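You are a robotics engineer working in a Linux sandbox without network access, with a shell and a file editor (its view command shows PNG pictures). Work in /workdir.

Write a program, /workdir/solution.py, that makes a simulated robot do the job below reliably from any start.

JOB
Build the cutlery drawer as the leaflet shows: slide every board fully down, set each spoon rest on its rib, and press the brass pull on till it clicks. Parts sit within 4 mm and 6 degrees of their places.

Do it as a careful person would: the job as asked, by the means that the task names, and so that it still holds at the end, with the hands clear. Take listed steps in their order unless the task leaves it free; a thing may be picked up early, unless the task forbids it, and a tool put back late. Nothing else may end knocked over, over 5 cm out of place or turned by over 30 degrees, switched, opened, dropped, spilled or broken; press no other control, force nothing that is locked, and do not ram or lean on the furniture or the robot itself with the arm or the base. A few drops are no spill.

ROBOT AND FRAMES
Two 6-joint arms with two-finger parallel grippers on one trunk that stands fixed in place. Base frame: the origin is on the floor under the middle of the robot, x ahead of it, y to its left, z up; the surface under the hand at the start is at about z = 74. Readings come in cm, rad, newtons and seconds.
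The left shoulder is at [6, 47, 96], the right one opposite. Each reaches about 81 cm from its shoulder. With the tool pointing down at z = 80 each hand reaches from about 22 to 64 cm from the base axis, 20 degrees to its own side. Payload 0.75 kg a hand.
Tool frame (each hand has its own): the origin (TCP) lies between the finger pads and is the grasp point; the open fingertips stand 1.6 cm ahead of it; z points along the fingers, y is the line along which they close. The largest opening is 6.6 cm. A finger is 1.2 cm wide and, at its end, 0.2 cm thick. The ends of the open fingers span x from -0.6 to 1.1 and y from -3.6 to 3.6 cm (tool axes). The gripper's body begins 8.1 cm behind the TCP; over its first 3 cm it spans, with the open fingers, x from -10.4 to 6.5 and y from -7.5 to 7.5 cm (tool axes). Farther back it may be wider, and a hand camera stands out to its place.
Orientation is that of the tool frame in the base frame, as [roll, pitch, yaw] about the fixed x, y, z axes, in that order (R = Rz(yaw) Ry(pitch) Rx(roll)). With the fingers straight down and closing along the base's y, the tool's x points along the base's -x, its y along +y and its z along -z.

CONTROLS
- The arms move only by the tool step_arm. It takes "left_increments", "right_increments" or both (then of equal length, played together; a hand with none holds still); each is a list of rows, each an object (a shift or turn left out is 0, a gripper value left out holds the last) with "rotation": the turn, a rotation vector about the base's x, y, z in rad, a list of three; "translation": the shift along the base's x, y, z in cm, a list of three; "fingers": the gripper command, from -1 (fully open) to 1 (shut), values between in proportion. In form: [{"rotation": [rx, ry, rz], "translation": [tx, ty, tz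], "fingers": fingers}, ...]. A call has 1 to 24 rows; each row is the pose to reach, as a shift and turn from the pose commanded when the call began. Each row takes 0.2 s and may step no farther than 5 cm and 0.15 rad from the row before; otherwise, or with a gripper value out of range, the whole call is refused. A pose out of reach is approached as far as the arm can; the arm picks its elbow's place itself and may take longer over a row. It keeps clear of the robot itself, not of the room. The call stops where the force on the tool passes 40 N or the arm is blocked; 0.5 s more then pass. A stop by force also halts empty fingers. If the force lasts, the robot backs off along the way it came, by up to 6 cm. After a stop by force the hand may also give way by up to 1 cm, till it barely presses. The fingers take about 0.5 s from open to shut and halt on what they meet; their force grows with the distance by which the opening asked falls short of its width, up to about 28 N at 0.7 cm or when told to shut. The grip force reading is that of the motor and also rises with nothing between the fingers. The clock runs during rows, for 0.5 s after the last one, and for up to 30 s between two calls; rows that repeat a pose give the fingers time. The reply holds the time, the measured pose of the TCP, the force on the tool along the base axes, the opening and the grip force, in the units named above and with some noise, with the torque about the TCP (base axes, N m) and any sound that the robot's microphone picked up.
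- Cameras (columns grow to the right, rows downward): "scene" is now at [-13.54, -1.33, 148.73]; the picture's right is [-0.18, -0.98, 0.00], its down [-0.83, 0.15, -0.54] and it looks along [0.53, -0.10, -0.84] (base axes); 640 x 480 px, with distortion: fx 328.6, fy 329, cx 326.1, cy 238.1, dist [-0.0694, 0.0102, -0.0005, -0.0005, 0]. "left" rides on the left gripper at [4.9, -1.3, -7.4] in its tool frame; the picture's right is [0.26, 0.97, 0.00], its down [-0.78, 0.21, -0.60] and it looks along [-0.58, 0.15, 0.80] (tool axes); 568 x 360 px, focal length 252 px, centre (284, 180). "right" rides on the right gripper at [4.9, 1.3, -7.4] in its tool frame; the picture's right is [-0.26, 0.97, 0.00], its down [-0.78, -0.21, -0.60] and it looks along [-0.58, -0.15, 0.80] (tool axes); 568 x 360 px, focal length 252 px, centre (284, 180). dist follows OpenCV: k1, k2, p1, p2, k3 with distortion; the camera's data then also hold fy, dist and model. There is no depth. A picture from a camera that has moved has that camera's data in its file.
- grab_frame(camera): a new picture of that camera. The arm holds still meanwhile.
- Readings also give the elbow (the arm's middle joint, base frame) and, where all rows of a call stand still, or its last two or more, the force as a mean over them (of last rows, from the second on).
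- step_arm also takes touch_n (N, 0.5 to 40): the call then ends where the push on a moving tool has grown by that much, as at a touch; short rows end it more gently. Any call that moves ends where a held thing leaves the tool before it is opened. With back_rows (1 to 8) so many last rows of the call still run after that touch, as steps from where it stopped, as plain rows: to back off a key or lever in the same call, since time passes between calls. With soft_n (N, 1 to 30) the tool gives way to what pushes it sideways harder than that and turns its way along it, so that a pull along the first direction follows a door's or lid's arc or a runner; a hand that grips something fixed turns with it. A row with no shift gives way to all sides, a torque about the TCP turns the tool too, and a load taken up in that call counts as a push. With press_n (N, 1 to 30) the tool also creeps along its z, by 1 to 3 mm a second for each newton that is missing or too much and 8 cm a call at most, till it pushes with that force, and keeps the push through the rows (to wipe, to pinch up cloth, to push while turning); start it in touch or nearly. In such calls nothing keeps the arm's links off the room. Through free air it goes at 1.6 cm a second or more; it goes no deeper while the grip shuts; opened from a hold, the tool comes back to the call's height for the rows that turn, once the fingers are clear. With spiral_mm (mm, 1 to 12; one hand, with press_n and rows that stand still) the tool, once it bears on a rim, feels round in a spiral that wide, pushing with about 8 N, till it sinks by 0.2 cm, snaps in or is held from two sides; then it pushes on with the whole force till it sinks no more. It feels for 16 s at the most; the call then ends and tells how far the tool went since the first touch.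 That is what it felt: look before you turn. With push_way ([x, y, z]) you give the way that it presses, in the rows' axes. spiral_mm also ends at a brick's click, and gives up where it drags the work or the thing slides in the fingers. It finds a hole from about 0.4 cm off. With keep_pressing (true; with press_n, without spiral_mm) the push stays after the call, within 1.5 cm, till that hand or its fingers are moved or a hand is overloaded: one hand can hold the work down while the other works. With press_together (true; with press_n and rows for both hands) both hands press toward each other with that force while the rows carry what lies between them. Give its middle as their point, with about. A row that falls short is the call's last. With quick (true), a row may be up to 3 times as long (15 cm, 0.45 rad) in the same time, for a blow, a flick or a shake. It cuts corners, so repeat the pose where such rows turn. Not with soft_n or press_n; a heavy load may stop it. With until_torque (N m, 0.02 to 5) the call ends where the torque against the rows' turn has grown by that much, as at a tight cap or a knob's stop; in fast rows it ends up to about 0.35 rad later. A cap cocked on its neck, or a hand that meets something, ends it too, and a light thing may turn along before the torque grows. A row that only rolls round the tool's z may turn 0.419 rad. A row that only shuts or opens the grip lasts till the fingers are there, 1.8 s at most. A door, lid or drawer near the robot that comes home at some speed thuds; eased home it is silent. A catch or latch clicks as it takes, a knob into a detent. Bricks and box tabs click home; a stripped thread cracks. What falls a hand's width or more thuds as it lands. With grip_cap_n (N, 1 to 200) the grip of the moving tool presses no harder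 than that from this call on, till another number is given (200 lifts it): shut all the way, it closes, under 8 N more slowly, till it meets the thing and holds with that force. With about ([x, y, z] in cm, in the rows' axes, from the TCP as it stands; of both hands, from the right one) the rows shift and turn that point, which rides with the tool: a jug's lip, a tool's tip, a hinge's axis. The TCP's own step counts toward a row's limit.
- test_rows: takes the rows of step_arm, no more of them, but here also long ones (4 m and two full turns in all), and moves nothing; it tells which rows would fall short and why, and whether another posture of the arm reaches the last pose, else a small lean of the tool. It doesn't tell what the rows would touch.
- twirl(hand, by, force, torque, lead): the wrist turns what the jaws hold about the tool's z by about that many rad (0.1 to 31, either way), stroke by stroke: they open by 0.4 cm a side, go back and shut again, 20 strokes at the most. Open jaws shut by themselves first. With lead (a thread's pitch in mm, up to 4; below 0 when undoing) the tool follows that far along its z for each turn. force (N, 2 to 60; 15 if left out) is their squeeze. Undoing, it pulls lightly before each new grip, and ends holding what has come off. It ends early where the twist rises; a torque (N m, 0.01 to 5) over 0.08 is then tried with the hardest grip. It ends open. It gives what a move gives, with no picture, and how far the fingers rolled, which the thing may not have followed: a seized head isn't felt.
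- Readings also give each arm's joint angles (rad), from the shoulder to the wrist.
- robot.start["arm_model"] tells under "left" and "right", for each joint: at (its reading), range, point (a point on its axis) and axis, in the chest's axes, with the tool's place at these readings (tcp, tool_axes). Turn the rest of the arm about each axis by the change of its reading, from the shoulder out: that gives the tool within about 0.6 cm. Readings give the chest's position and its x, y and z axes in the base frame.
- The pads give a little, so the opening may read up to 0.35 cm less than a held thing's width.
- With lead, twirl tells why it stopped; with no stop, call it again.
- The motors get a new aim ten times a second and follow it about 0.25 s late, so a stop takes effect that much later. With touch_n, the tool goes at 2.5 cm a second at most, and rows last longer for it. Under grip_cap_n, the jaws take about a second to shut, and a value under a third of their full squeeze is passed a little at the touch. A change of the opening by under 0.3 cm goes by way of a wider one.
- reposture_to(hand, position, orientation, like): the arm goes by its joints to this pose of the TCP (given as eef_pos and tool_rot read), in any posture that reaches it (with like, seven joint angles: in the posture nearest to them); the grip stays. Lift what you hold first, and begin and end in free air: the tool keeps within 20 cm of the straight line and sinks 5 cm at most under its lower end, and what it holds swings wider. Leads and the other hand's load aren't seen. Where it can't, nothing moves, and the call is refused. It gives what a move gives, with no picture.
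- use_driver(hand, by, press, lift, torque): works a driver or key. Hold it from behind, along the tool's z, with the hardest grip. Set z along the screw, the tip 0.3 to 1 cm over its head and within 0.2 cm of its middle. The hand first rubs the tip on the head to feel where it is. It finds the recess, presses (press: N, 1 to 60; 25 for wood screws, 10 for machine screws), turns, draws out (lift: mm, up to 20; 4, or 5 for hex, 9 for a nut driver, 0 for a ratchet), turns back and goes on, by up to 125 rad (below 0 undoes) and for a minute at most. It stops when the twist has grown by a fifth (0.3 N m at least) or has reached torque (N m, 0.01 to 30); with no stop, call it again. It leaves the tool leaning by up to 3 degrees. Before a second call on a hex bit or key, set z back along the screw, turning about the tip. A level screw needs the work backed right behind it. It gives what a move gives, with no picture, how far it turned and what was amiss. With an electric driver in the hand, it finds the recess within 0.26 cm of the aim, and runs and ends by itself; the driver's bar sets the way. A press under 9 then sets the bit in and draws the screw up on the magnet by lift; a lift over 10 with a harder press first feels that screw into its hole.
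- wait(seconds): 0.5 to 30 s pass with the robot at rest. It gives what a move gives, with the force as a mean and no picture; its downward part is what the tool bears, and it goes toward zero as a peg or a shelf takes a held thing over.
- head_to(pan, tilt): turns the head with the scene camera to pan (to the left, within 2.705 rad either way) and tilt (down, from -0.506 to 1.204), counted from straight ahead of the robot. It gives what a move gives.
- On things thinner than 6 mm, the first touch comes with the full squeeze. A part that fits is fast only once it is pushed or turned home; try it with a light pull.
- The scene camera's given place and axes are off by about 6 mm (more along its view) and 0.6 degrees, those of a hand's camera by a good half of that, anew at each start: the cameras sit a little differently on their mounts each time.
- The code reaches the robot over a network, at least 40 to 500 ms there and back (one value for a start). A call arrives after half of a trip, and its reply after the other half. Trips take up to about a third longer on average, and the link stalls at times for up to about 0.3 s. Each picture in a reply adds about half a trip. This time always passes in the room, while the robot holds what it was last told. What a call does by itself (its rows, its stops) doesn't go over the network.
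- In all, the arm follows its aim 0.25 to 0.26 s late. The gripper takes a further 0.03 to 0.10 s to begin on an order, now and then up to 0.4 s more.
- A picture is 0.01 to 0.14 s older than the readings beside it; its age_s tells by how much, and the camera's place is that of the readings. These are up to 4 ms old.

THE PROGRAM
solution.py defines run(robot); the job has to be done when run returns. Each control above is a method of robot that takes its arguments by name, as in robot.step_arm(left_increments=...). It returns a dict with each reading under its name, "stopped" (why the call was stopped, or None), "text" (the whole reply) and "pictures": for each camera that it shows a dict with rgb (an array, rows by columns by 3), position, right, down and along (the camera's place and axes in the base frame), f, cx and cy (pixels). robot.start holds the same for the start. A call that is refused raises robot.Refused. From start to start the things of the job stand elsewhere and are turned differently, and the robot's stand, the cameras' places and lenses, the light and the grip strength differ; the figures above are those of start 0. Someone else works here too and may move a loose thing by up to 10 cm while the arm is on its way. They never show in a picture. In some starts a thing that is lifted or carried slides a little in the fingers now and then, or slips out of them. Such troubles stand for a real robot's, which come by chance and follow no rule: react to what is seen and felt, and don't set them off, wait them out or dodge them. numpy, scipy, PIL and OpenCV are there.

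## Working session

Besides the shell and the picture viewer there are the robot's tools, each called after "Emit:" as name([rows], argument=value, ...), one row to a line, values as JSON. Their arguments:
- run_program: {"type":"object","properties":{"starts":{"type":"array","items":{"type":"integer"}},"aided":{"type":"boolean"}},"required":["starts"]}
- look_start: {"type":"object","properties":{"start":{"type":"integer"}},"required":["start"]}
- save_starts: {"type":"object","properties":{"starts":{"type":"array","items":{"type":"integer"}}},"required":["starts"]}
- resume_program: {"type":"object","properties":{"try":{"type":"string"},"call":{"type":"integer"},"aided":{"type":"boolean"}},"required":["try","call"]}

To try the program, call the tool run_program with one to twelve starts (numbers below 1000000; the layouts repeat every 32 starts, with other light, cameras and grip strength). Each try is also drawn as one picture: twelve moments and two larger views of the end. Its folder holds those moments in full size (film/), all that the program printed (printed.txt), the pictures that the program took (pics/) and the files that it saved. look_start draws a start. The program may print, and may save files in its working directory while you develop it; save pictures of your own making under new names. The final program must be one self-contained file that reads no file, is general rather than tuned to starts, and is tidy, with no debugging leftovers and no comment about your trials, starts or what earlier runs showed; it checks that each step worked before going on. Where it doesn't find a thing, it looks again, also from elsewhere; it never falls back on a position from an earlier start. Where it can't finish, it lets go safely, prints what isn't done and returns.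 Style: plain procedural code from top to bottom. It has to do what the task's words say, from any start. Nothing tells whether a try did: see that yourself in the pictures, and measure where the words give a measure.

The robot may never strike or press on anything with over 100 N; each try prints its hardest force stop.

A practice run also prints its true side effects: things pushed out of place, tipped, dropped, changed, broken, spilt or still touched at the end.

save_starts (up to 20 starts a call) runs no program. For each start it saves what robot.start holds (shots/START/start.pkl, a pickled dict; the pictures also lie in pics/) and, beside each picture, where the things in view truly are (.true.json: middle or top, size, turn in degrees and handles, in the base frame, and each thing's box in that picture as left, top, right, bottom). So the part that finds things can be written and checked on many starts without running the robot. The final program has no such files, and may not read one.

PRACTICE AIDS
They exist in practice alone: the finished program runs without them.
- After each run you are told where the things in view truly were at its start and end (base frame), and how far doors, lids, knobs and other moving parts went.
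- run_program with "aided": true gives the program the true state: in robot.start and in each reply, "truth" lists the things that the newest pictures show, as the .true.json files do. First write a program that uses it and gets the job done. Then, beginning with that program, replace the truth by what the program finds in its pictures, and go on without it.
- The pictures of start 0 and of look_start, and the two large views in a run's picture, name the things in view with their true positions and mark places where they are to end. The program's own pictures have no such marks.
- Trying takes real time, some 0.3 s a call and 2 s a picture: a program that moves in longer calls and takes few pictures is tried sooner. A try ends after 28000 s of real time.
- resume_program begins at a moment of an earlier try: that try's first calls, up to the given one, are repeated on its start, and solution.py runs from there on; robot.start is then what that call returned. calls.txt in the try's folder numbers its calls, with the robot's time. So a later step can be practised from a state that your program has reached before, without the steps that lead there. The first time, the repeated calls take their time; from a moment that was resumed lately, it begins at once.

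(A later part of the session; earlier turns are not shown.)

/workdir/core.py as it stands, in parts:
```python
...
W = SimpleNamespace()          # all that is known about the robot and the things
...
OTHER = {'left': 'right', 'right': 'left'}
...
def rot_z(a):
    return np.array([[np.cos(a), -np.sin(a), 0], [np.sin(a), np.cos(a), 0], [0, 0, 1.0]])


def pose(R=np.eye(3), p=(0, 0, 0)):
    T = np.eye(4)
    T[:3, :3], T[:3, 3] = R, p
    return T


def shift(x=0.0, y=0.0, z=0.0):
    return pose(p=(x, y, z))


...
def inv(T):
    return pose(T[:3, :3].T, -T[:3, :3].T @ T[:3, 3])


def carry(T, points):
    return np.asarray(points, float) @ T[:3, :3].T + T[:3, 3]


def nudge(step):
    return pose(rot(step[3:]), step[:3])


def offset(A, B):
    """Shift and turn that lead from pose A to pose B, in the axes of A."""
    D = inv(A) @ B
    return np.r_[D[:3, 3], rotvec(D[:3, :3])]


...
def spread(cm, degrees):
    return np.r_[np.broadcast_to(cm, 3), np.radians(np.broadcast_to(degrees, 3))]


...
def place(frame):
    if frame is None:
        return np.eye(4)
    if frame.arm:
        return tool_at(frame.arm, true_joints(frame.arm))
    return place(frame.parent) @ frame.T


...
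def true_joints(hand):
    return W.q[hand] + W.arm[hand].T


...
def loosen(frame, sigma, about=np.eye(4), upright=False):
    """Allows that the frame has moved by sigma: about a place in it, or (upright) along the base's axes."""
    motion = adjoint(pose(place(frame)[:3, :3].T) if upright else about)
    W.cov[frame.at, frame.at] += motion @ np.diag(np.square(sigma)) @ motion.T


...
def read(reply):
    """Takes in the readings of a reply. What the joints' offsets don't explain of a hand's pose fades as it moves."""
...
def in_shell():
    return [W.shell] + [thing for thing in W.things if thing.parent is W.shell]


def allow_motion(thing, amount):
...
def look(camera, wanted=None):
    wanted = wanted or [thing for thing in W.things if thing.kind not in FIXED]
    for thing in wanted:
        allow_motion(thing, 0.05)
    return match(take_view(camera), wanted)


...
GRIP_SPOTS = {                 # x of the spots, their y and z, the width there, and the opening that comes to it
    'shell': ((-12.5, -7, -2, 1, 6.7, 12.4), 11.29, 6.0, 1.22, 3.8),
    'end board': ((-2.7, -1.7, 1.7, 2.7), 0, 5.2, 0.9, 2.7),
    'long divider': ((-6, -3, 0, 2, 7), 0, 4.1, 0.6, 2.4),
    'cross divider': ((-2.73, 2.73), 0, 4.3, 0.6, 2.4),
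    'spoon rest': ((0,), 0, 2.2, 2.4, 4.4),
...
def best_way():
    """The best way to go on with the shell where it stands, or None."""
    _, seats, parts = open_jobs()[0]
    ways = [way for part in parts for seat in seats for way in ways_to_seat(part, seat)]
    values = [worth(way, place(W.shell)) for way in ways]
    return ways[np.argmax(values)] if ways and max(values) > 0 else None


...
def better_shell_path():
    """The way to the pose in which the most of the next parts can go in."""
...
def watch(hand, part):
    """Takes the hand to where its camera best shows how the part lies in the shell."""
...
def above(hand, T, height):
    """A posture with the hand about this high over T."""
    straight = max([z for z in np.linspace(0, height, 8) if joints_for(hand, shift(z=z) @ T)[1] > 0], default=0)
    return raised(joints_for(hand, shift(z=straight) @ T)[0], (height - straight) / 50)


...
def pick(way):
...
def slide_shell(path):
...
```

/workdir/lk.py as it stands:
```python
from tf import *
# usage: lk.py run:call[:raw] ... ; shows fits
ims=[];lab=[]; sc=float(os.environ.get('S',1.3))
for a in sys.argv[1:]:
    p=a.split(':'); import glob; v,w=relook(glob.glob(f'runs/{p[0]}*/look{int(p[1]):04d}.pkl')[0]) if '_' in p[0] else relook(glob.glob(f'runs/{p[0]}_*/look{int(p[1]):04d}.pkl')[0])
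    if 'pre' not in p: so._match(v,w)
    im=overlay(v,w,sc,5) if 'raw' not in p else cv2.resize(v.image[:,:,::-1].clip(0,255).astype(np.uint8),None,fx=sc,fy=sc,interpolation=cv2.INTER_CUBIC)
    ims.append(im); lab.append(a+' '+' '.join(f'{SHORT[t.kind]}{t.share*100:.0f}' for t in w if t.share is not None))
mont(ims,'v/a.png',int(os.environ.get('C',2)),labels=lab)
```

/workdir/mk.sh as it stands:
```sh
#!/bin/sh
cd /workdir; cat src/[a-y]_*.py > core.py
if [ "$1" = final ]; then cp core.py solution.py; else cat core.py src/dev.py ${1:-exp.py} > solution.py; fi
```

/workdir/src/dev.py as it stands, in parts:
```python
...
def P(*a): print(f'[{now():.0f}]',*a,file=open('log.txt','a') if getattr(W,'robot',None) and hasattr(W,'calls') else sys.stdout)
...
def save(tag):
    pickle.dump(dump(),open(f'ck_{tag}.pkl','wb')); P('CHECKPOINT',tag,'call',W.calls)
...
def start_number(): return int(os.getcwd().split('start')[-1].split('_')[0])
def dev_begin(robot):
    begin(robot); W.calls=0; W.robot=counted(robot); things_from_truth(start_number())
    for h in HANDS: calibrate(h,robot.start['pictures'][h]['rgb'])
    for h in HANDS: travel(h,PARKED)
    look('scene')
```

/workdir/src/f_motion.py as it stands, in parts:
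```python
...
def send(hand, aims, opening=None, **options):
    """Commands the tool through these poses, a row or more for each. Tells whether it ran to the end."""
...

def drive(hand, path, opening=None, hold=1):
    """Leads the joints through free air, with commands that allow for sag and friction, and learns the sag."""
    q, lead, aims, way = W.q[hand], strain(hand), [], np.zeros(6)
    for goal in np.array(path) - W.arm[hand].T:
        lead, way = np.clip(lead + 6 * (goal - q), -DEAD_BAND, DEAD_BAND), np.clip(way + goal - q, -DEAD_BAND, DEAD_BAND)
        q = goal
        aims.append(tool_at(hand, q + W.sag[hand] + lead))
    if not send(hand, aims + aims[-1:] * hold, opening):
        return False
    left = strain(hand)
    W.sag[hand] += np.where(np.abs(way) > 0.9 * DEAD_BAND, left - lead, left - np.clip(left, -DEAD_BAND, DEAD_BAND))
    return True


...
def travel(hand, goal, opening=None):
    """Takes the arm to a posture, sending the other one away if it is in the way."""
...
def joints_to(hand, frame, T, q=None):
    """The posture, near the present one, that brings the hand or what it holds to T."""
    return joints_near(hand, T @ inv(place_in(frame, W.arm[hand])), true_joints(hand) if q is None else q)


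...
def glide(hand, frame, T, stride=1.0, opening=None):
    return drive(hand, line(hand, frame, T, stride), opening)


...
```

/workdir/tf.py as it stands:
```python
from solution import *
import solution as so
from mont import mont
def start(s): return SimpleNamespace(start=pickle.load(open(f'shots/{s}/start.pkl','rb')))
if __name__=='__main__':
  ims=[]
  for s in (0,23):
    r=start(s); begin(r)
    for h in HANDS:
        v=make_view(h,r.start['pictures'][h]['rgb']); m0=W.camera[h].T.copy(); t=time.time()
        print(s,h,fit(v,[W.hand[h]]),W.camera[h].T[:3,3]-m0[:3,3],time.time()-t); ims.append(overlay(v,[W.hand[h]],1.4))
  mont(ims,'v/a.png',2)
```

View /workdir/v/a.png

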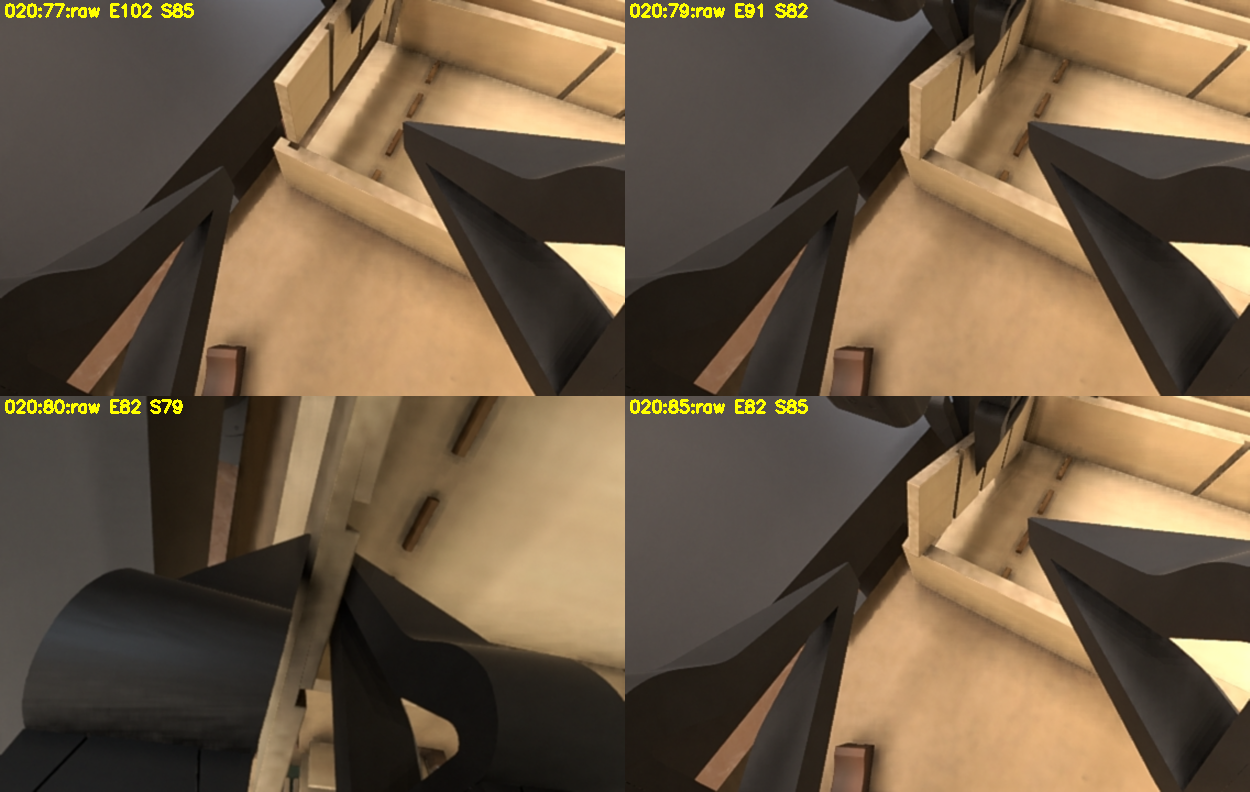

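```bash
cd /workdir
python - <<'EOF'
import re
s=open('/workdir/src/f_motion.py').read()
s=s.replace('''def drive(hand, path, opening=None, hold=1):
    """Leads the joints through free air, with commands that allow for sag and friction, and learns the sag."""''','''def drive(hand, path, opening=None, hold=1, free=True):
    """Leads the joints with commands that allow for sag and friction. In free air it learns the sag."""''')
s=s.replace('''    W.sag[hand] += np.where(''','''    W.sag[hand] += free * np.where(''')
open('/workdir/src/f_motion.py','w').write(s)
EOF
cat > exp.py <<'EOF'
def ends(part,top):
    h=part.shape.high[0]; p=carry(inv(place(W.shell)@top)@place(part),[(-h,0,0),(h,0,0)]); return p-[(-h,0,0),(h,0,0)]
def state(tag,part,top):
    e=ends(part,top)*10; o=offset(inv(W.way.grip),part.T)
    P(tag,f'x {e[0,0]:.1f} y {e[0,1]:.1f} {e[1,1]:.1f} z {e[0,2]:.1f} {e[1,2]:.1f} roll {np.degrees(offset(place(W.shell)@top,place(part))[3]):.1f} inhand {np.degrees(o[4]):.1f} sh {part.share or 0:.2f}',W.reply[W.way.hand+'_force'])
def through(hand,frame,poses,free=False,hold=1):
    path=[true_joints(hand)]
    for T in poses: path.append(joints_to(hand,frame,T,path[-1]))
    return drive(hand,path[1:],hold=hold,free=free)
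def run(robot):
    s=start_number(); deep=s>=32
    if deep: GRIP_SPOTS['end board']=((-2.7,-1.7,1.7,2.7),0,3.9,0.9,2.3)
    dev_begin(robot)
    for _ in range(3):
        way=best_way()
        if way and _: break
        slide_shell(better_shell_path())
    hand,part=way.hand,way.part; P('way',hand,way.seat,way.grip[:3,2:].T.ravel()); W.way=way
    if not pick(way): return
    top=shift(z=6.1)@way.goal; at=lambda *d: place(W.shell)@top@nudge(np.array(d,float))
    travel(hand,above(hand,at(0,0,0,0,0,0)@inv(part.T),4))
    near=[part]+in_shell(); other=OTHER[hand]
    glide(hand,part,at(0,0,2,0,0,0)); allow_motion(part,1); look(hand,near); look('scene',near)
    for k in range(2): watch(other,part); look(other,near); state('w',part,top)
    save('hover')
    def see(tag,m=0.5):
        allow_motion(part,m); loosen(W.shell,spread((.05,.05,0),(0,0,.15)),upright=True); look(other,near); state(tag,part,top)
    glide(hand,part,at(0,-1.5,1.6,0,.07,0),0.4); see('pivot0',.1)
    aim=W.aim[hand]; z0=W.reply[hand+'_eef_pos'][2]
    for k in range(1,9):
        send(hand,[shift(z=-.25*k)@aim]*3); see(f'cmd {-2.5*k} meas {10*(W.reply[hand+"_eef_pos"][2]-z0):.1f}')
    glide(hand,part,at(0,0,2,0,0,0),0.5)
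    for trial in range(8):
        see('up',.2)
        for z in (1.1,.5):
            glide(hand,part,at(0,0,z,0,0,0),0.25); see('pre',.05)
        n=24; t=np.arange(1,n+1)/n
        through(hand,part,[at(0,0,.2-.5*u,0,0,.018*np.sin(2*np.pi*2*u)) for u in t]); see('STAGE1')
        for again in range(2):
            e=ends(part,top); inside=e[:,2]<-.15
            if inside.all() or not inside.any(): break
            sgn=1 if inside[1] else -1; h=11*sgn; now_=offset(at(0,0,0,0,0,0),place(part))
            base=at(0.1*sgn,0,now_[2],now_[3],now_[4],0)
            through(hand,part,[shift(z=-.35*u)@base@shift(x=sgn*.15*u)@shift(x=h)@pose(rot_z(.012*np.sin(2*np.pi*2*u)))@shift(x=-h) for u in t]); see('STAGE2')
        P('RESULT',(ends(part,top)[:,2]<-.15))
        glide(hand,part,shift(z=2)@place(part),0.5)
EOF
./mk.sh
```

```text
(no output)
```

Emit:
run_program(starts=[0,32,52], aided=true)

```text
start 0: the program ran to its end; ended at 271 s after 188 calls; force stops 0; side effects: cutlery end1 is still touched; picture: runs/021_start0/film.png
truly, at the start (base frame, cm): drawer shell middle [37.2, -4.5, 77.5], turned 90.0 degrees; grooved end board middle [39.5, 36.5, 77.6], turned -90.0 degrees; grooved end board middle [39.5, 32.5, 77.6], turned -90.0 degrees; long divider middle [39.5, 28.5, 77.0], turned 0.0 degrees; long divider middle [39.5, 24.7, 77.0], turned 0.0 degrees; long divider middle [39.5, 20.9, 77.0], turned 0.0 degrees; cross divider middle [42.5, -30.0, 77.0], turned -90.0 degrees; cross divider middle [42.5, -33.8, 77.0], turned -90.0 degrees; spoon rest middle [51.9, -57.3, 75.3], turned -171.0 degrees; spoon rest middle [67.3, -43.2, 75.3], turned 27.0 degrees; spoon rest middle [62.1, -29.1, 75.3], turned 55.0 degrees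; spoon rest middle [27.3, -26.3, 75.3], turned 30.0 degrees; drawer front middle [42.5, -38.5, 78.8], turned -90.0 degrees; edge pull middle [31.3, -48.7, 74.8], turned -25.0 degrees
truly, at the end (base frame, cm): drawer shell middle [36.3, 4.8, 77.5], turned -2.0 degrees; grooved end board middle [39.5, 36.5, 77.6], turned -90.0 degrees; grooved end board middle [20.3, 5.1, 85.7], turned -2.0 degrees; long divider middle [39.5, 28.5, 77.0], turned 0.0 degrees; long divider middle [39.5, 24.7, 77.0], turned 0.0 degrees; long divider middle [39.5, 20.9, 77.0], turned 0.0 degrees; cross divider middle [42.5, -30.0, 77.0], turned -90.0 degrees; cross divider middle [42.5, -33.8, 77.0], turned -90.0 degrees; spoon rest middle [51.9, -57.3, 75.3], turned -171.0 degrees; spoon rest middle [67.3, -43.2, 75.3], turned 27.0 degrees; spoon rest middle [62.1, -29.1, 75.3], turned 55.0 degrees; spoon rest middle [27.3, -26.3, 75.3], turned 30.0 degrees; drawer front middle [42.5, -38.5, 78.8], turned -90.0 degrees; edge pull middle [31.3, -48.7, 74.8], turned -25.0 degrees

start 32: the program ran to its end; ended at 301 s after 181 calls; force stops 0; side effects: cutlery end1 is still touched; picture: runs/021_start32/film.png
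truly, at the start (base frame, cm): drawer shell middle [37.2, -4.5, 77.5], turned 90.0 degrees; grooved end board middle [39.5, 36.5, 77.6], turned -90.0 degrees; grooved end board middle [39.5, 32.5, 77.6], turned -90.0 degrees; long divider middle [39.5, 28.5, 77.0], turned 0.0 degrees; long divider middle [39.5, 24.7, 77.0], turned 0.0 degrees; long divider middle [39.5, 20.9, 77.0], turned 0.0 degrees; cross divider middle [42.5, -30.0, 77.0], turned -90.0 degrees; cross divider middle [42.5, -33.8, 77.0], turned -90.0 degrees; spoon rest middle [51.9, -57.3, 75.3], turned -171.0 degrees; spoon rest middle [67.3, -43.2, 75.3], turned 27.0 degrees; spoon rest middle [62.1, -29.1, 75.3], turned 55.0 degrees; spoon rest middle [27.3, -26.3, 75.3], turned 30.0 degrees; drawer front middle [42.5, -38.5, 78.8], turned -90.0 degrees; edge pull middle [31.3, -48.7, 74.8], turned -25.0 degrees
truly, at the end (base frame, cm): drawer shell middle [36.6, 2.9, 77.5], turned -3.0 degrees; grooved end board middle [39.5, 36.5, 77.6], turned -90.0 degrees; grooved end board middle [21.1, 3.7, 86.3], turned -2.0 degrees; long divider middle [39.5, 28.5, 77.0], turned 0.0 degrees; long divider middle [39.5, 24.7, 77.0], turned 0.0 degrees; long divider middle [39.5, 20.9, 77.0], turned 0.0 degrees; cross divider middle [42.5, -30.0, 77.0], turned -90.0 degrees; cross divider middle [42.5, -33.8, 77.0], turned -90.0 degrees; spoon rest middle [51.9, -57.3, 75.3], turned -171.0 degrees; spoon rest middle [67.3, -43.2, 75.3], turned 27.0 degrees; spoon rest middle [62.1, -29.1, 75.3], turned 55.0 degrees; spoon rest middle [27.3, -26.3, 75.3], turned 30.0 degrees; drawer front middle [42.5, -38.5, 78.8], turned -90.0 degrees; edge pull middle [31.3, -48.7, 74.8], turned -25.0 degrees

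start 52: the program ran to its end; ended at 241 s after 153 calls; force stops 0; side effects: cutlery end0 is still touched; picture: runs/021_start52/film.png
truly, at the start (base frame, cm): drawer shell middle [41.4, -2.5, 77.5], turned -1.0 degrees; grooved end board middle [39.5, 36.5, 77.6], turned -90.0 degrees; grooved end board middle [39.5, 32.5, 77.6], turned -90.0 degrees; long divider middle [39.5, 28.5, 77.0], turned 0.0 degrees; long divider middle [39.5, 24.7, 77.0], turned 0.0 degrees; long divider middle [39.5, 20.9, 77.0], turned 0.0 degrees; cross divider middle [42.5, -30.0, 77.0], turned -90.0 degrees; cross divider middle [42.5, -33.8, 77.0], turned -90.0 degrees; spoon rest middle [36.8, -61.6, 75.3], turned -46.0 degrees; spoon rest middle [44.2, -51.1, 75.3], turned 154.0 degrees; spoon rest middle [64.0, -24.8, 75.3], turned -165.0 degrees; spoon rest middle [60.9, -46.5, 75.3], turned -142.0 degrees; drawer front middle [42.5, -38.5, 78.8], turned -90.0 degrees; edge pull middle [37.3, -54.4, 74.8], turned -118.0 degrees; drawer leaflet middle [73.8, 2.6, 87.3], turned -100.0 degrees
truly, at the end (base frame, cm): drawer shell middle [37.3, 5.6, 77.5], turned -1.0 degrees; grooved end board middle [21.4, 5.6, 85.8], turned -1.0 degrees; grooved end board middle [39.5, 32.5, 77.6], turned -90.0 degrees; long divider middle [39.5, 28.5, 77.0], turned 0.0 degrees; long divider middle [39.5, 24.7, 77.0], turned 0.0 degrees; long divider middle [39.5, 20.9, 77.0], turned 0.0 degrees; cross divider middle [42.5, -30.0, 77.0], turned -90.0 degrees; cross divider middle [42.5, -33.8, 77.0], turned -90.0 degrees; spoon rest middle [36.8, -61.6, 75.3], turned -46.0 degrees; spoon rest middle [44.2, -51.1, 75.3], turned 154.0 degrees; spoon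 rest middle [64.0, -24.8, 75.3], turned -165.0 degrees; drawer front middle [42.5, -38.5, 78.8], turned -90.0 degrees; edge pull middle [37.3, -54.4, 74.8], turned -118.0 degrees
```

```bash
cd /workdir; for s in 0 32 52; do echo == $s; grep -v "look#" runs/021_start$s/log.txt | grep -v "\] up\|\] pre" | cut -c1-130; done
```

```text
== 0
[56] way left 0 [ 0.   0.  -1.  -1.7  0.   5.2]
[92] w x 6.5 y -11.8 -11.7 z 10.1 17.1 roll -0.3 inhand 0.3 sh 0.70 [0.2, -0.8, 1.8]
[92] w x 6.3 y -11.4 -10.9 z 9.9 17.2 roll -0.4 inhand 0.2 sh 0.72 [0.2, -0.8, 1.8]
[92] CHECKPOINT hover call 67
[95] pivot0 x 0.2 y -15.1 -14.4 z 23.6 10.5 roll 0.2 inhand -0.2 sh 0.75 [3.8, -13.6, -2.4]
[96] cmd -2.5 meas -1.2 x 0.8 y -15.3 -14.2 z 22.3 10.5 roll -0.1 inhand -0.7 sh 0.80 [3.3, -11.6, -3.0]
[98] cmd -5.0 meas -2.9 x 1.7 y -15.2 -13.8 z 20.7 9.5 roll -0.2 inhand -0.9 sh 0.85 [2.7, -10.0, -1.1]
[99] cmd -7.5 meas -2.8 x 0.3 y -15.5 -14.2 z 21.2 9.1 roll -0.5 inhand -1.0 sh 0.82 [2.8, -6.9, -1.1]
[101] cmd -10.0 meas -4.1 x 0.0 y -15.2 -14.1 z 20.6 7.6 roll -0.6 inhand -0.9 sh 0.82 [1.4, -4.7, 0.2]
[102] cmd -12.5 meas -5.5 x -0.3 y -15.3 -14.3 z 19.6 6.1 roll -0.7 inhand -1.0 sh 0.79 [0.6, -5.1, 0.7]
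[104] cmd -15.0 meas -6.6 x -0.4 y -15.5 -14.4 z 18.8 3.7 roll -0.9 inhand -0.8 sh 0.78 [0.9, -4.1, 1.4]
[105] cmd -17.5 meas -7.7 x -0.8 y -15.4 -14.7 z 18.3 2.1 roll -1.0 inhand -0.7 sh 0.75 [1.4, -3.0, 1.9]
[106] cmd -20.0 meas -8.1 x -1.0 y -15.2 -14.8 z 17.9 1.8 roll -1.0 inhand -0.7 sh 0.75 [0.3, -2.7, 4.0]
[118] STAGE1 x -2.0 y 1.4 0.7 z -4.3 -5.4 roll -0.1 inhand -0.6 sh 0.86 [-2.4, 3.0, 0.6]
[118] RESULT [ True  True]
[130] STAGE1 x -2.8 y 1.1 1.1 z -0.5 -4.0 roll -0.3 inhand -0.8 sh 0.90 [0.4, -1.3, 2.6]
[137] STAGE2 x -1.5 y 1.3 0.9 z 2.0 -4.4 roll -0.4 inhand -0.8 sh 0.91 [-4.2, 5.9, -3.7]
[143] STAGE2 x -1.5 y -0.1 0.7 z 5.2 -5.6 roll -0.7 inhand -0.7 sh 0.92 [-3.1, 4.9, -2.7]
[143] RESULT [False  True]
[156] STAGE1 x 7.6 y 1.7 2.1 z -12.9 2.5 roll 0.1 inhand -3.9 sh 0.96 [1.3, -2.1, 2.7]
[162] STAGE2 x 0.6 y 1.9 1.8 z -20.0 0.7 roll 0.2 inhand -5.2 sh 0.94 [2.4, -2.8, 2.1]
[169] STAGE2 x 0.5 y 1.3 1.5 z -27.4 -4.8 roll 0.5 inhand -5.3 sh 0.99 [1.3, 1.2, 0.4]
[169] RESULT [ True  True]
[182] STAGE1 x -0.0 y 0.3 0.7 z -4.1 -0.0 roll -0.2 inhand -6.7 sh 0.91 [-1.2, 1.8, 2.9]
[188] STAGE2 x -2.8 y 0.3 0.4 z -8.5 -4.5 roll -0.1 inhand -6.7 sh 0.89 [1.6, -2.7, 0.9]
[188] RESULT [ True  True]
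[200] STAGE1 x 1.9 y 1.3 0.8 z -8.5 1.3 roll 0.1 inhand -8.9 sh 1.00 [0.0, 0.5, 3.2]
[207] STAGE2 x -1.2 y 2.3 1.6 z -14.9 -4.4 roll 0.1 inhand -8.7 sh 1.00 [2.2, -1.8, 0.2]
[207] RESULT [ True  True]
[219] STAGE1 x -1.2 y 1.5 0.8 z -7.6 -1.3 roll -0.1 inhand -10.4 sh 0.98 [0.1, -0.9, 2.5]
[225] STAGE2 x -3.3 y 1.8 0.5 z -12.4 -6.2 roll -0.2 inhand -10.3 sh 1.03 [2.8, -3.4, 0.0]
[225] RESULT [ True  True]
[237] STAGE1 x 4.2 y 0.6 1.9 z -11.5 3.0 roll -0.0 inhand -14.0 sh 1.04 [0.7, 1.8, 2.1]
[244] STAGE2 x -1.7 y 0.6 -0.5 z -15.5 2.0 roll -0.0 inhand -14.8 sh 1.10 [1.5, -0.2, 1.9]
[250] STAGE2 x -1.7 y 1.1 1.2 z -20.7 -3.2 roll -0.2 inhand -14.8 sh 1.03 [1.6, -5.2, 1.1]
[250] RESULT [ True  True]
[262] STAGE1 x -0.0 y 0.7 0.9 z -4.6 -0.1 roll -0.2 inhand -16.2 sh 1.01 [0.4, 1.8, 2.9]
[269] STAGE2 x -2.3 y 0.9 0.5 z -7.5 -3.8 roll 0.0 inhand -16.1 sh 1.05 [2.1, -3.5, 1.0]
[269] RESULT [ True  True]
== 32
[63] way left 0 [ 0.   0.  -1.  -1.7  0.   3.9]
[103] w x 601.8 y -245.8 -36.2 z 302.1 242.1 roll -13.5 inhand 1.2 sh 0.00 [7.3, 1.0, 4.0]
[103] w x 601.8 y -245.5 -35.9 z 302.1 242.1 roll -13.5 inhand 1.2 sh 0.00 [7.3, 1.0, 4.0]
[103] CHECKPOINT hover call 67
[136] pivot0 x 5.2 y -6.3 -8.5 z 13.4 8.7 roll 0.4 inhand -0.8 sh 0.99 [-3.8, 10.2, -0.5]
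[138] cmd -2.5 meas -2.2 x 4.1 y -6.6 -8.8 z 11.8 6.9 roll 0.2 inhand -0.9 sh 1.05 [-1.8, 7.2, 1.3]
[140] cmd -5.0 meas -2.9 x 2.8 y -6.8 -8.0 z 11.6 6.5 roll -0.3 inhand -1.0 sh 1.02 [-1.3, 4.2, 1.5]
[142] cmd -7.5 meas -5.7 x 3.1 y -6.5 -8.0 z 7.6 4.2 roll -0.6 inhand -1.5 sh 0.89 [-2.4, 5.0, 0.4]
[144] cmd -10.0 meas -8.8 x 3.9 y -5.6 -7.5 z 5.1 2.5 roll -0.5 inhand -1.0 sh 0.94 [-2.2, 8.7, 1.4]
[145] cmd -12.5 meas -10.5 x 3.3 y -5.8 -7.7 z 2.3 2.5 roll -0.7 inhand -1.8 sh 0.91 [-1.7, 5.6, 3.3]
[147] cmd -15.0 meas -11.6 x 2.6 y -6.4 -8.1 z 0.3 3.1 roll -0.9 inhand -2.8 sh 0.89 [-1.3, 2.0, 3.9]
[149] cmd -17.5 meas -14.1 x 2.5 y -6.6 -8.2 z -3.8 3.1 roll -0.9 inhand -3.9 sh 0.90 [0.0, 3.1, 3.8]
[150] cmd -20.0 meas -14.9 x 2.2 y -6.6 -8.4 z -5.6 3.4 roll -0.9 inhand -4.7 sh 0.92 [-0.1, -0.9, 5.4]
[164] STAGE1 x -1.6 y 2.1 0.9 z -2.9 -5.7 roll -0.3 inhand -4.7 sh 1.03 [1.3, -4.2, 2.1]
[164] RESULT [ True  True]
[177] STAGE1 x -0.6 y 1.7 1.1 z -4.8 -0.6 roll 0.1 inhand -6.2 sh 1.06 [1.4, -5.5, 4.2]
[184] STAGE2 x -1.7 y 1.8 1.3 z -11.3 -5.9 roll -0.1 inhand -6.4 sh 1.10 [2.4, -3.6, 0.4]
[184] RESULT [ True  True]
[197] STAGE1 x -1.4 y 1.8 1.7 z -1.6 -0.5 roll 0.1 inhand -7.0 sh 1.07 [-0.4, -0.3, 3.5]
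[204] STAGE2 x -4.5 y 0.7 1.0 z -0.3 -4.6 roll 0.3 inhand -5.7 sh 0.96 [1.1, -1.0, 4.2]
[211] STAGE2 x -1.3 y 1.4 1.2 z 2.0 -5.3 roll 0.3 inhand -5.6 sh 1.06 [-2.9, 2.7, -1.3]
[211] RESULT [False  True]
[224] STAGE1 x 0.5 y 2.4 0.4 z -7.1 1.1 roll 0.2 inhand -7.7 sh 1.09 [-0.9, -1.3, 3.6]
[231] STAGE2 x -2.8 y 2.1 1.4 z -11.4 -3.2 roll -0.0 inhand -7.9 sh 1.11 [1.1, -2.8, -0.1]
[231] RESULT [ True  True]
[244] STAGE1 x -1.7 y 1.6 1.0 z -3.5 -2.0 roll -0.0 inhand -8.7 sh 1.07 [0.6, -2.3, 3.5]
[244] RESULT [ True  True]
[258] STAGE1 x -1.7 y 1.3 1.1 z -2.4 -1.0 roll -0.2 inhand -9.7 sh 1.00 [1.0, -3.5, 3.4]
[265] STAGE2 x -3.5 y 1.6 0.8 z -2.8 -3.4 roll -0.3 inhand -9.3 sh 1.02 [0.9, -1.1, 2.9]
[265] RESULT [ True  True]
[279] STAGE1 x -0.5 y 1.4 0.9 z -6.6 0.3 roll 0.0 inhand -11.1 sh 1.06 [-1.0, -2.4, 3.5]
[286] STAGE2 x -2.9 y 1.5 0.8 z -9.7 -2.4 roll -0.3 inhand -11.3 sh 1.06 [0.6, -4.2, 0.3]
[286] RESULT [ True  True]
[299] STAGE1 x 0.1 y -0.6 0.3 z 1.7 1.8 roll 0.2 inhand -11.6 sh 1.08 [-1.8, 4.3, 9.2]
[299] RESULT [False False]
== 52
[45] way left 0 [ 0.   0.  -1.   1.7  0.   3.9]
[79] w x 8.5 y -0.3 0.1 z 7.3 24.2 roll -0.3 inhand -2.1 sh 0.68 [-0.1, -1.9, 1.1]
[79] w x 8.2 y -0.4 -0.1 z 7.2 23.5 roll -0.3 inhand -1.9 sh 0.71 [-0.1, -1.9, 1.1]
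[79] CHECKPOINT hover call 50
[84] pivot0 x -0.9 y -17.0 -17.1 z 28.3 11.2 roll -0.5 inhand -2.0 sh 0.78 [3.8, -11.4, -3.4]
[85] cmd -2.5 meas -0.5 x -0.5 y -17.3 -17.1 z 27.4 10.8 roll -0.5 inhand -2.2 sh 0.81 [2.4, -9.4, -1.4]
[87] cmd -5.0 meas -0.4 x -1.4 y -18.8 -18.5 z 27.2 10.9 roll -0.6 inhand -2.6 sh 0.73 [1.8, -6.7, -0.8]
[89] cmd -7.5 meas -1.8 x -1.6 y -18.7 -18.5 z 24.8 10.0 roll -0.7 inhand -3.1 sh 0.83 [1.4, -5.0, 0.1]
[91] cmd -10.0 meas -3.0 x -1.8 y -18.7 -18.4 z 24.2 8.8 roll -0.7 inhand -3.2 sh 0.82 [0.5, -4.0, 0.7]
[93] cmd -12.5 meas -3.5 x -2.6 y -19.2 -19.1 z 24.4 8.3 roll -0.9 inhand -3.3 sh 0.78 [-0.1, -2.8, 2.7]
[95] cmd -15.0 meas -5.4 x -2.9 y -19.5 -19.4 z 22.4 6.5 roll -0.9 inhand -3.4 sh 0.78 [-1.6, 1.7, 3.1]
[96] cmd -17.5 meas -6.6 x -3.9 y -20.1 -19.6 z 21.5 4.9 roll -0.9 inhand -3.3 sh 0.75 [0.7, -0.6, 3.7]
[98] cmd -20.0 meas -8.7 x -3.8 y -20.3 -19.7 z 19.4 2.6 roll -0.9 inhand -3.3 sh 0.73 [-0.7, -0.5, 3.7]
[112] STAGE1 x 4.2 y 0.9 0.2 z -10.5 -1.1 roll 0.1 inhand -5.0 sh 0.74 [0.5, 1.2, 4.0]
[120] STAGE2 x 1.1 y -0.5 -1.2 z -20.1 -1.7 roll 0.2 inhand -7.2 sh 0.79 [1.5, -2.1, 0.9]
[120] RESULT [ True  True]
[134] STAGE1 x 3.7 y 1.4 -0.0 z -6.5 -1.3 roll -0.2 inhand -8.8 sh 0.72 [2.6, -2.8, 3.4]
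[141] STAGE2 x 0.4 y -0.6 -0.2 z -15.6 -2.0 roll -0.1 inhand -10.8 sh 0.78 [2.4, -5.1, 0.4]
[141] RESULT [ True  True]
[155] STAGE1 x -0.1 y -0.3 -1.1 z -4.0 -1.9 roll -0.1 inhand -11.6 sh 0.85 [2.5, -3.6, 3.8]
[155] RESULT [ True  True]
[169] STAGE1 x 0.4 y -0.6 -0.5 z -8.8 -2.6 roll -0.1 inhand -12.8 sh 0.74 [1.6, -1.8, 1.3]
[169] RESULT [ True  True]
[183] STAGE1 x 0.6 y 0.1 -1.4 z -8.6 -0.8 roll -0.0 inhand -16.4 sh 0.81 [2.7, -5.0, 1.3]
[190] STAGE2 x -0.0 y -0.0 -0.2 z -15.8 -6.1 roll -0.1 inhand -16.7 sh 0.80 [3.2, -4.6, -0.6]
[190] RESULT [ True  True]
[204] STAGE1 x -1.8 y -0.8 -1.1 z -3.3 -4.3 roll -0.2 inhand -16.9 sh 0.80 [1.4, -0.6, 2.5]
[204] RESULT [ True  True]
[218] STAGE1 x 0.4 y 0.1 0.1 z -4.3 -0.9 roll -0.1 inhand -18.1 sh 0.80 [2.8, -3.1, 3.8]
[225] STAGE2 x 0.0 y 0.2 -0.0 z -9.1 -3.9 roll -0.3 inhand -18.6 sh 0.80 [4.1, -7.0, -1.1]
[225] RESULT [ True  True]
[239] STAGE1 x -0.2 y -0.6 -0.1 z -5.1 -2.7 roll 0.0 inhand -19.0 sh 0.80 [1.9, -2.9, -0.3]
[239] RESULT [ True  True]
```

```bash
cd /workdir && grep -n "look#" runs/021_start0/log.txt | sed -n '28,40p;55,58p' | cut -c1-80; grep -n "look#" runs/021_start52/log.txt | sed -n '18,24p;40,42p' | cut -c1-80;  sed -n '28,42p' runs/021_start32/log.txt | cut -c1-150
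```

```text
29:[85]   look#62 left E66 S84 s1.8
30:[85]   look#63 scene E35 S72 s3.2
31:[92]   look#66 right E70 S86 s4.2
33:[92]   look#67 right E72 S86 s1.6
36:[95]   look#69 right E75 S85 s2.1
38:[96]   look#71 right E80 S88 s1.3
40:[98]   look#73 right E85 S87 s1.1
42:[99]   look#75 right E82 S87 s0.6
44:[101]   look#77 right E82 S87 s0.7
46:[102]   look#79 right E79 S87 s0.4
48:[104]   look#81 right E78 S87 s1.1
50:[105]   look#83 right E75 S87 s0.8
52:[106]   look#85 right E75 S86 s0.4
84:[162]   look#121 right E94 S85 s1.1
86:[169]   look#124 right E99 S79 s2.7
89:[171]   look#126 right E94 S84 s0.9
91:[174]   look#128 right E93 S87 s0.5
19:[73]   look#45 left E75 S89 s2.2
20:[73]   look#46 scene E59 S87 s0.9
21:[79]   look#49 right E68 S87 s2.4
23:[79]   look#50 right E71 S87 s1.4
26:[84]   look#52 right E78 S86 s1.0
28:[85]   look#54 right E81 S87 s0.9
30:[87]   look#56 right E73 S87 s0.8
63:[141]   look#92 right E78 S85 s1.7
66:[144]   look#94 right E80 S83 s1.3
68:[146]   look#96 right E80 S83 s0.5
[72]   look#51 left S126 E92 E96 L100 L91 L84 s4.3
[74]   look#53 left E84 E98 L99 L91 L86 s1.6
[80]   look#57 left S97 E78 E70 L94 L92 L96 s2.6
[89]   look#61 left E63 S92 s2.9
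[89]   look#62 scene E26 S61 s1.2
[103]   look#66 right S94 s2.6
[103] w x 601.8 y -245.8 -36.2 z 302.1 242.1 roll -13.5 inhand 1.2 sh 0.00 [7.3, 1.0, 4.0]
[103]   look#67 right S94 s0.7
[103] w x 601.8 y -245.5 -35.9 z 302.1 242.1 roll -13.5 inhand 1.2 sh 0.00 [7.3, 1.0, 4.0]
[103] CHECKPOINT hover call 67
[136]   look#74 right E99 S87 s2.4
[136] pivot0 x 5.2 y -6.3 -8.5 z 13.4 8.7 roll 0.4 inhand -0.8 sh 0.99 [-3.8, 10.2, -0.5]
[138]   look#76 right E105 S87 s0.8
[138] cmd -2.5 meas -2.2 x 4.1 y -6.6 -8.8 z 11.8 6.9 roll 0.2 inhand -0.9 sh 1.05 [-1.8, 7.2, 1.3]
[140]   look#78 right E102 S88 s1.3
```

```bash
cd /workdir && rm -f v/a.png; S=1.15 C=2 python lk.py 021_start0:85 021_start0:121 021_start52:92 021_start32:76
```

```text
(no output)
```

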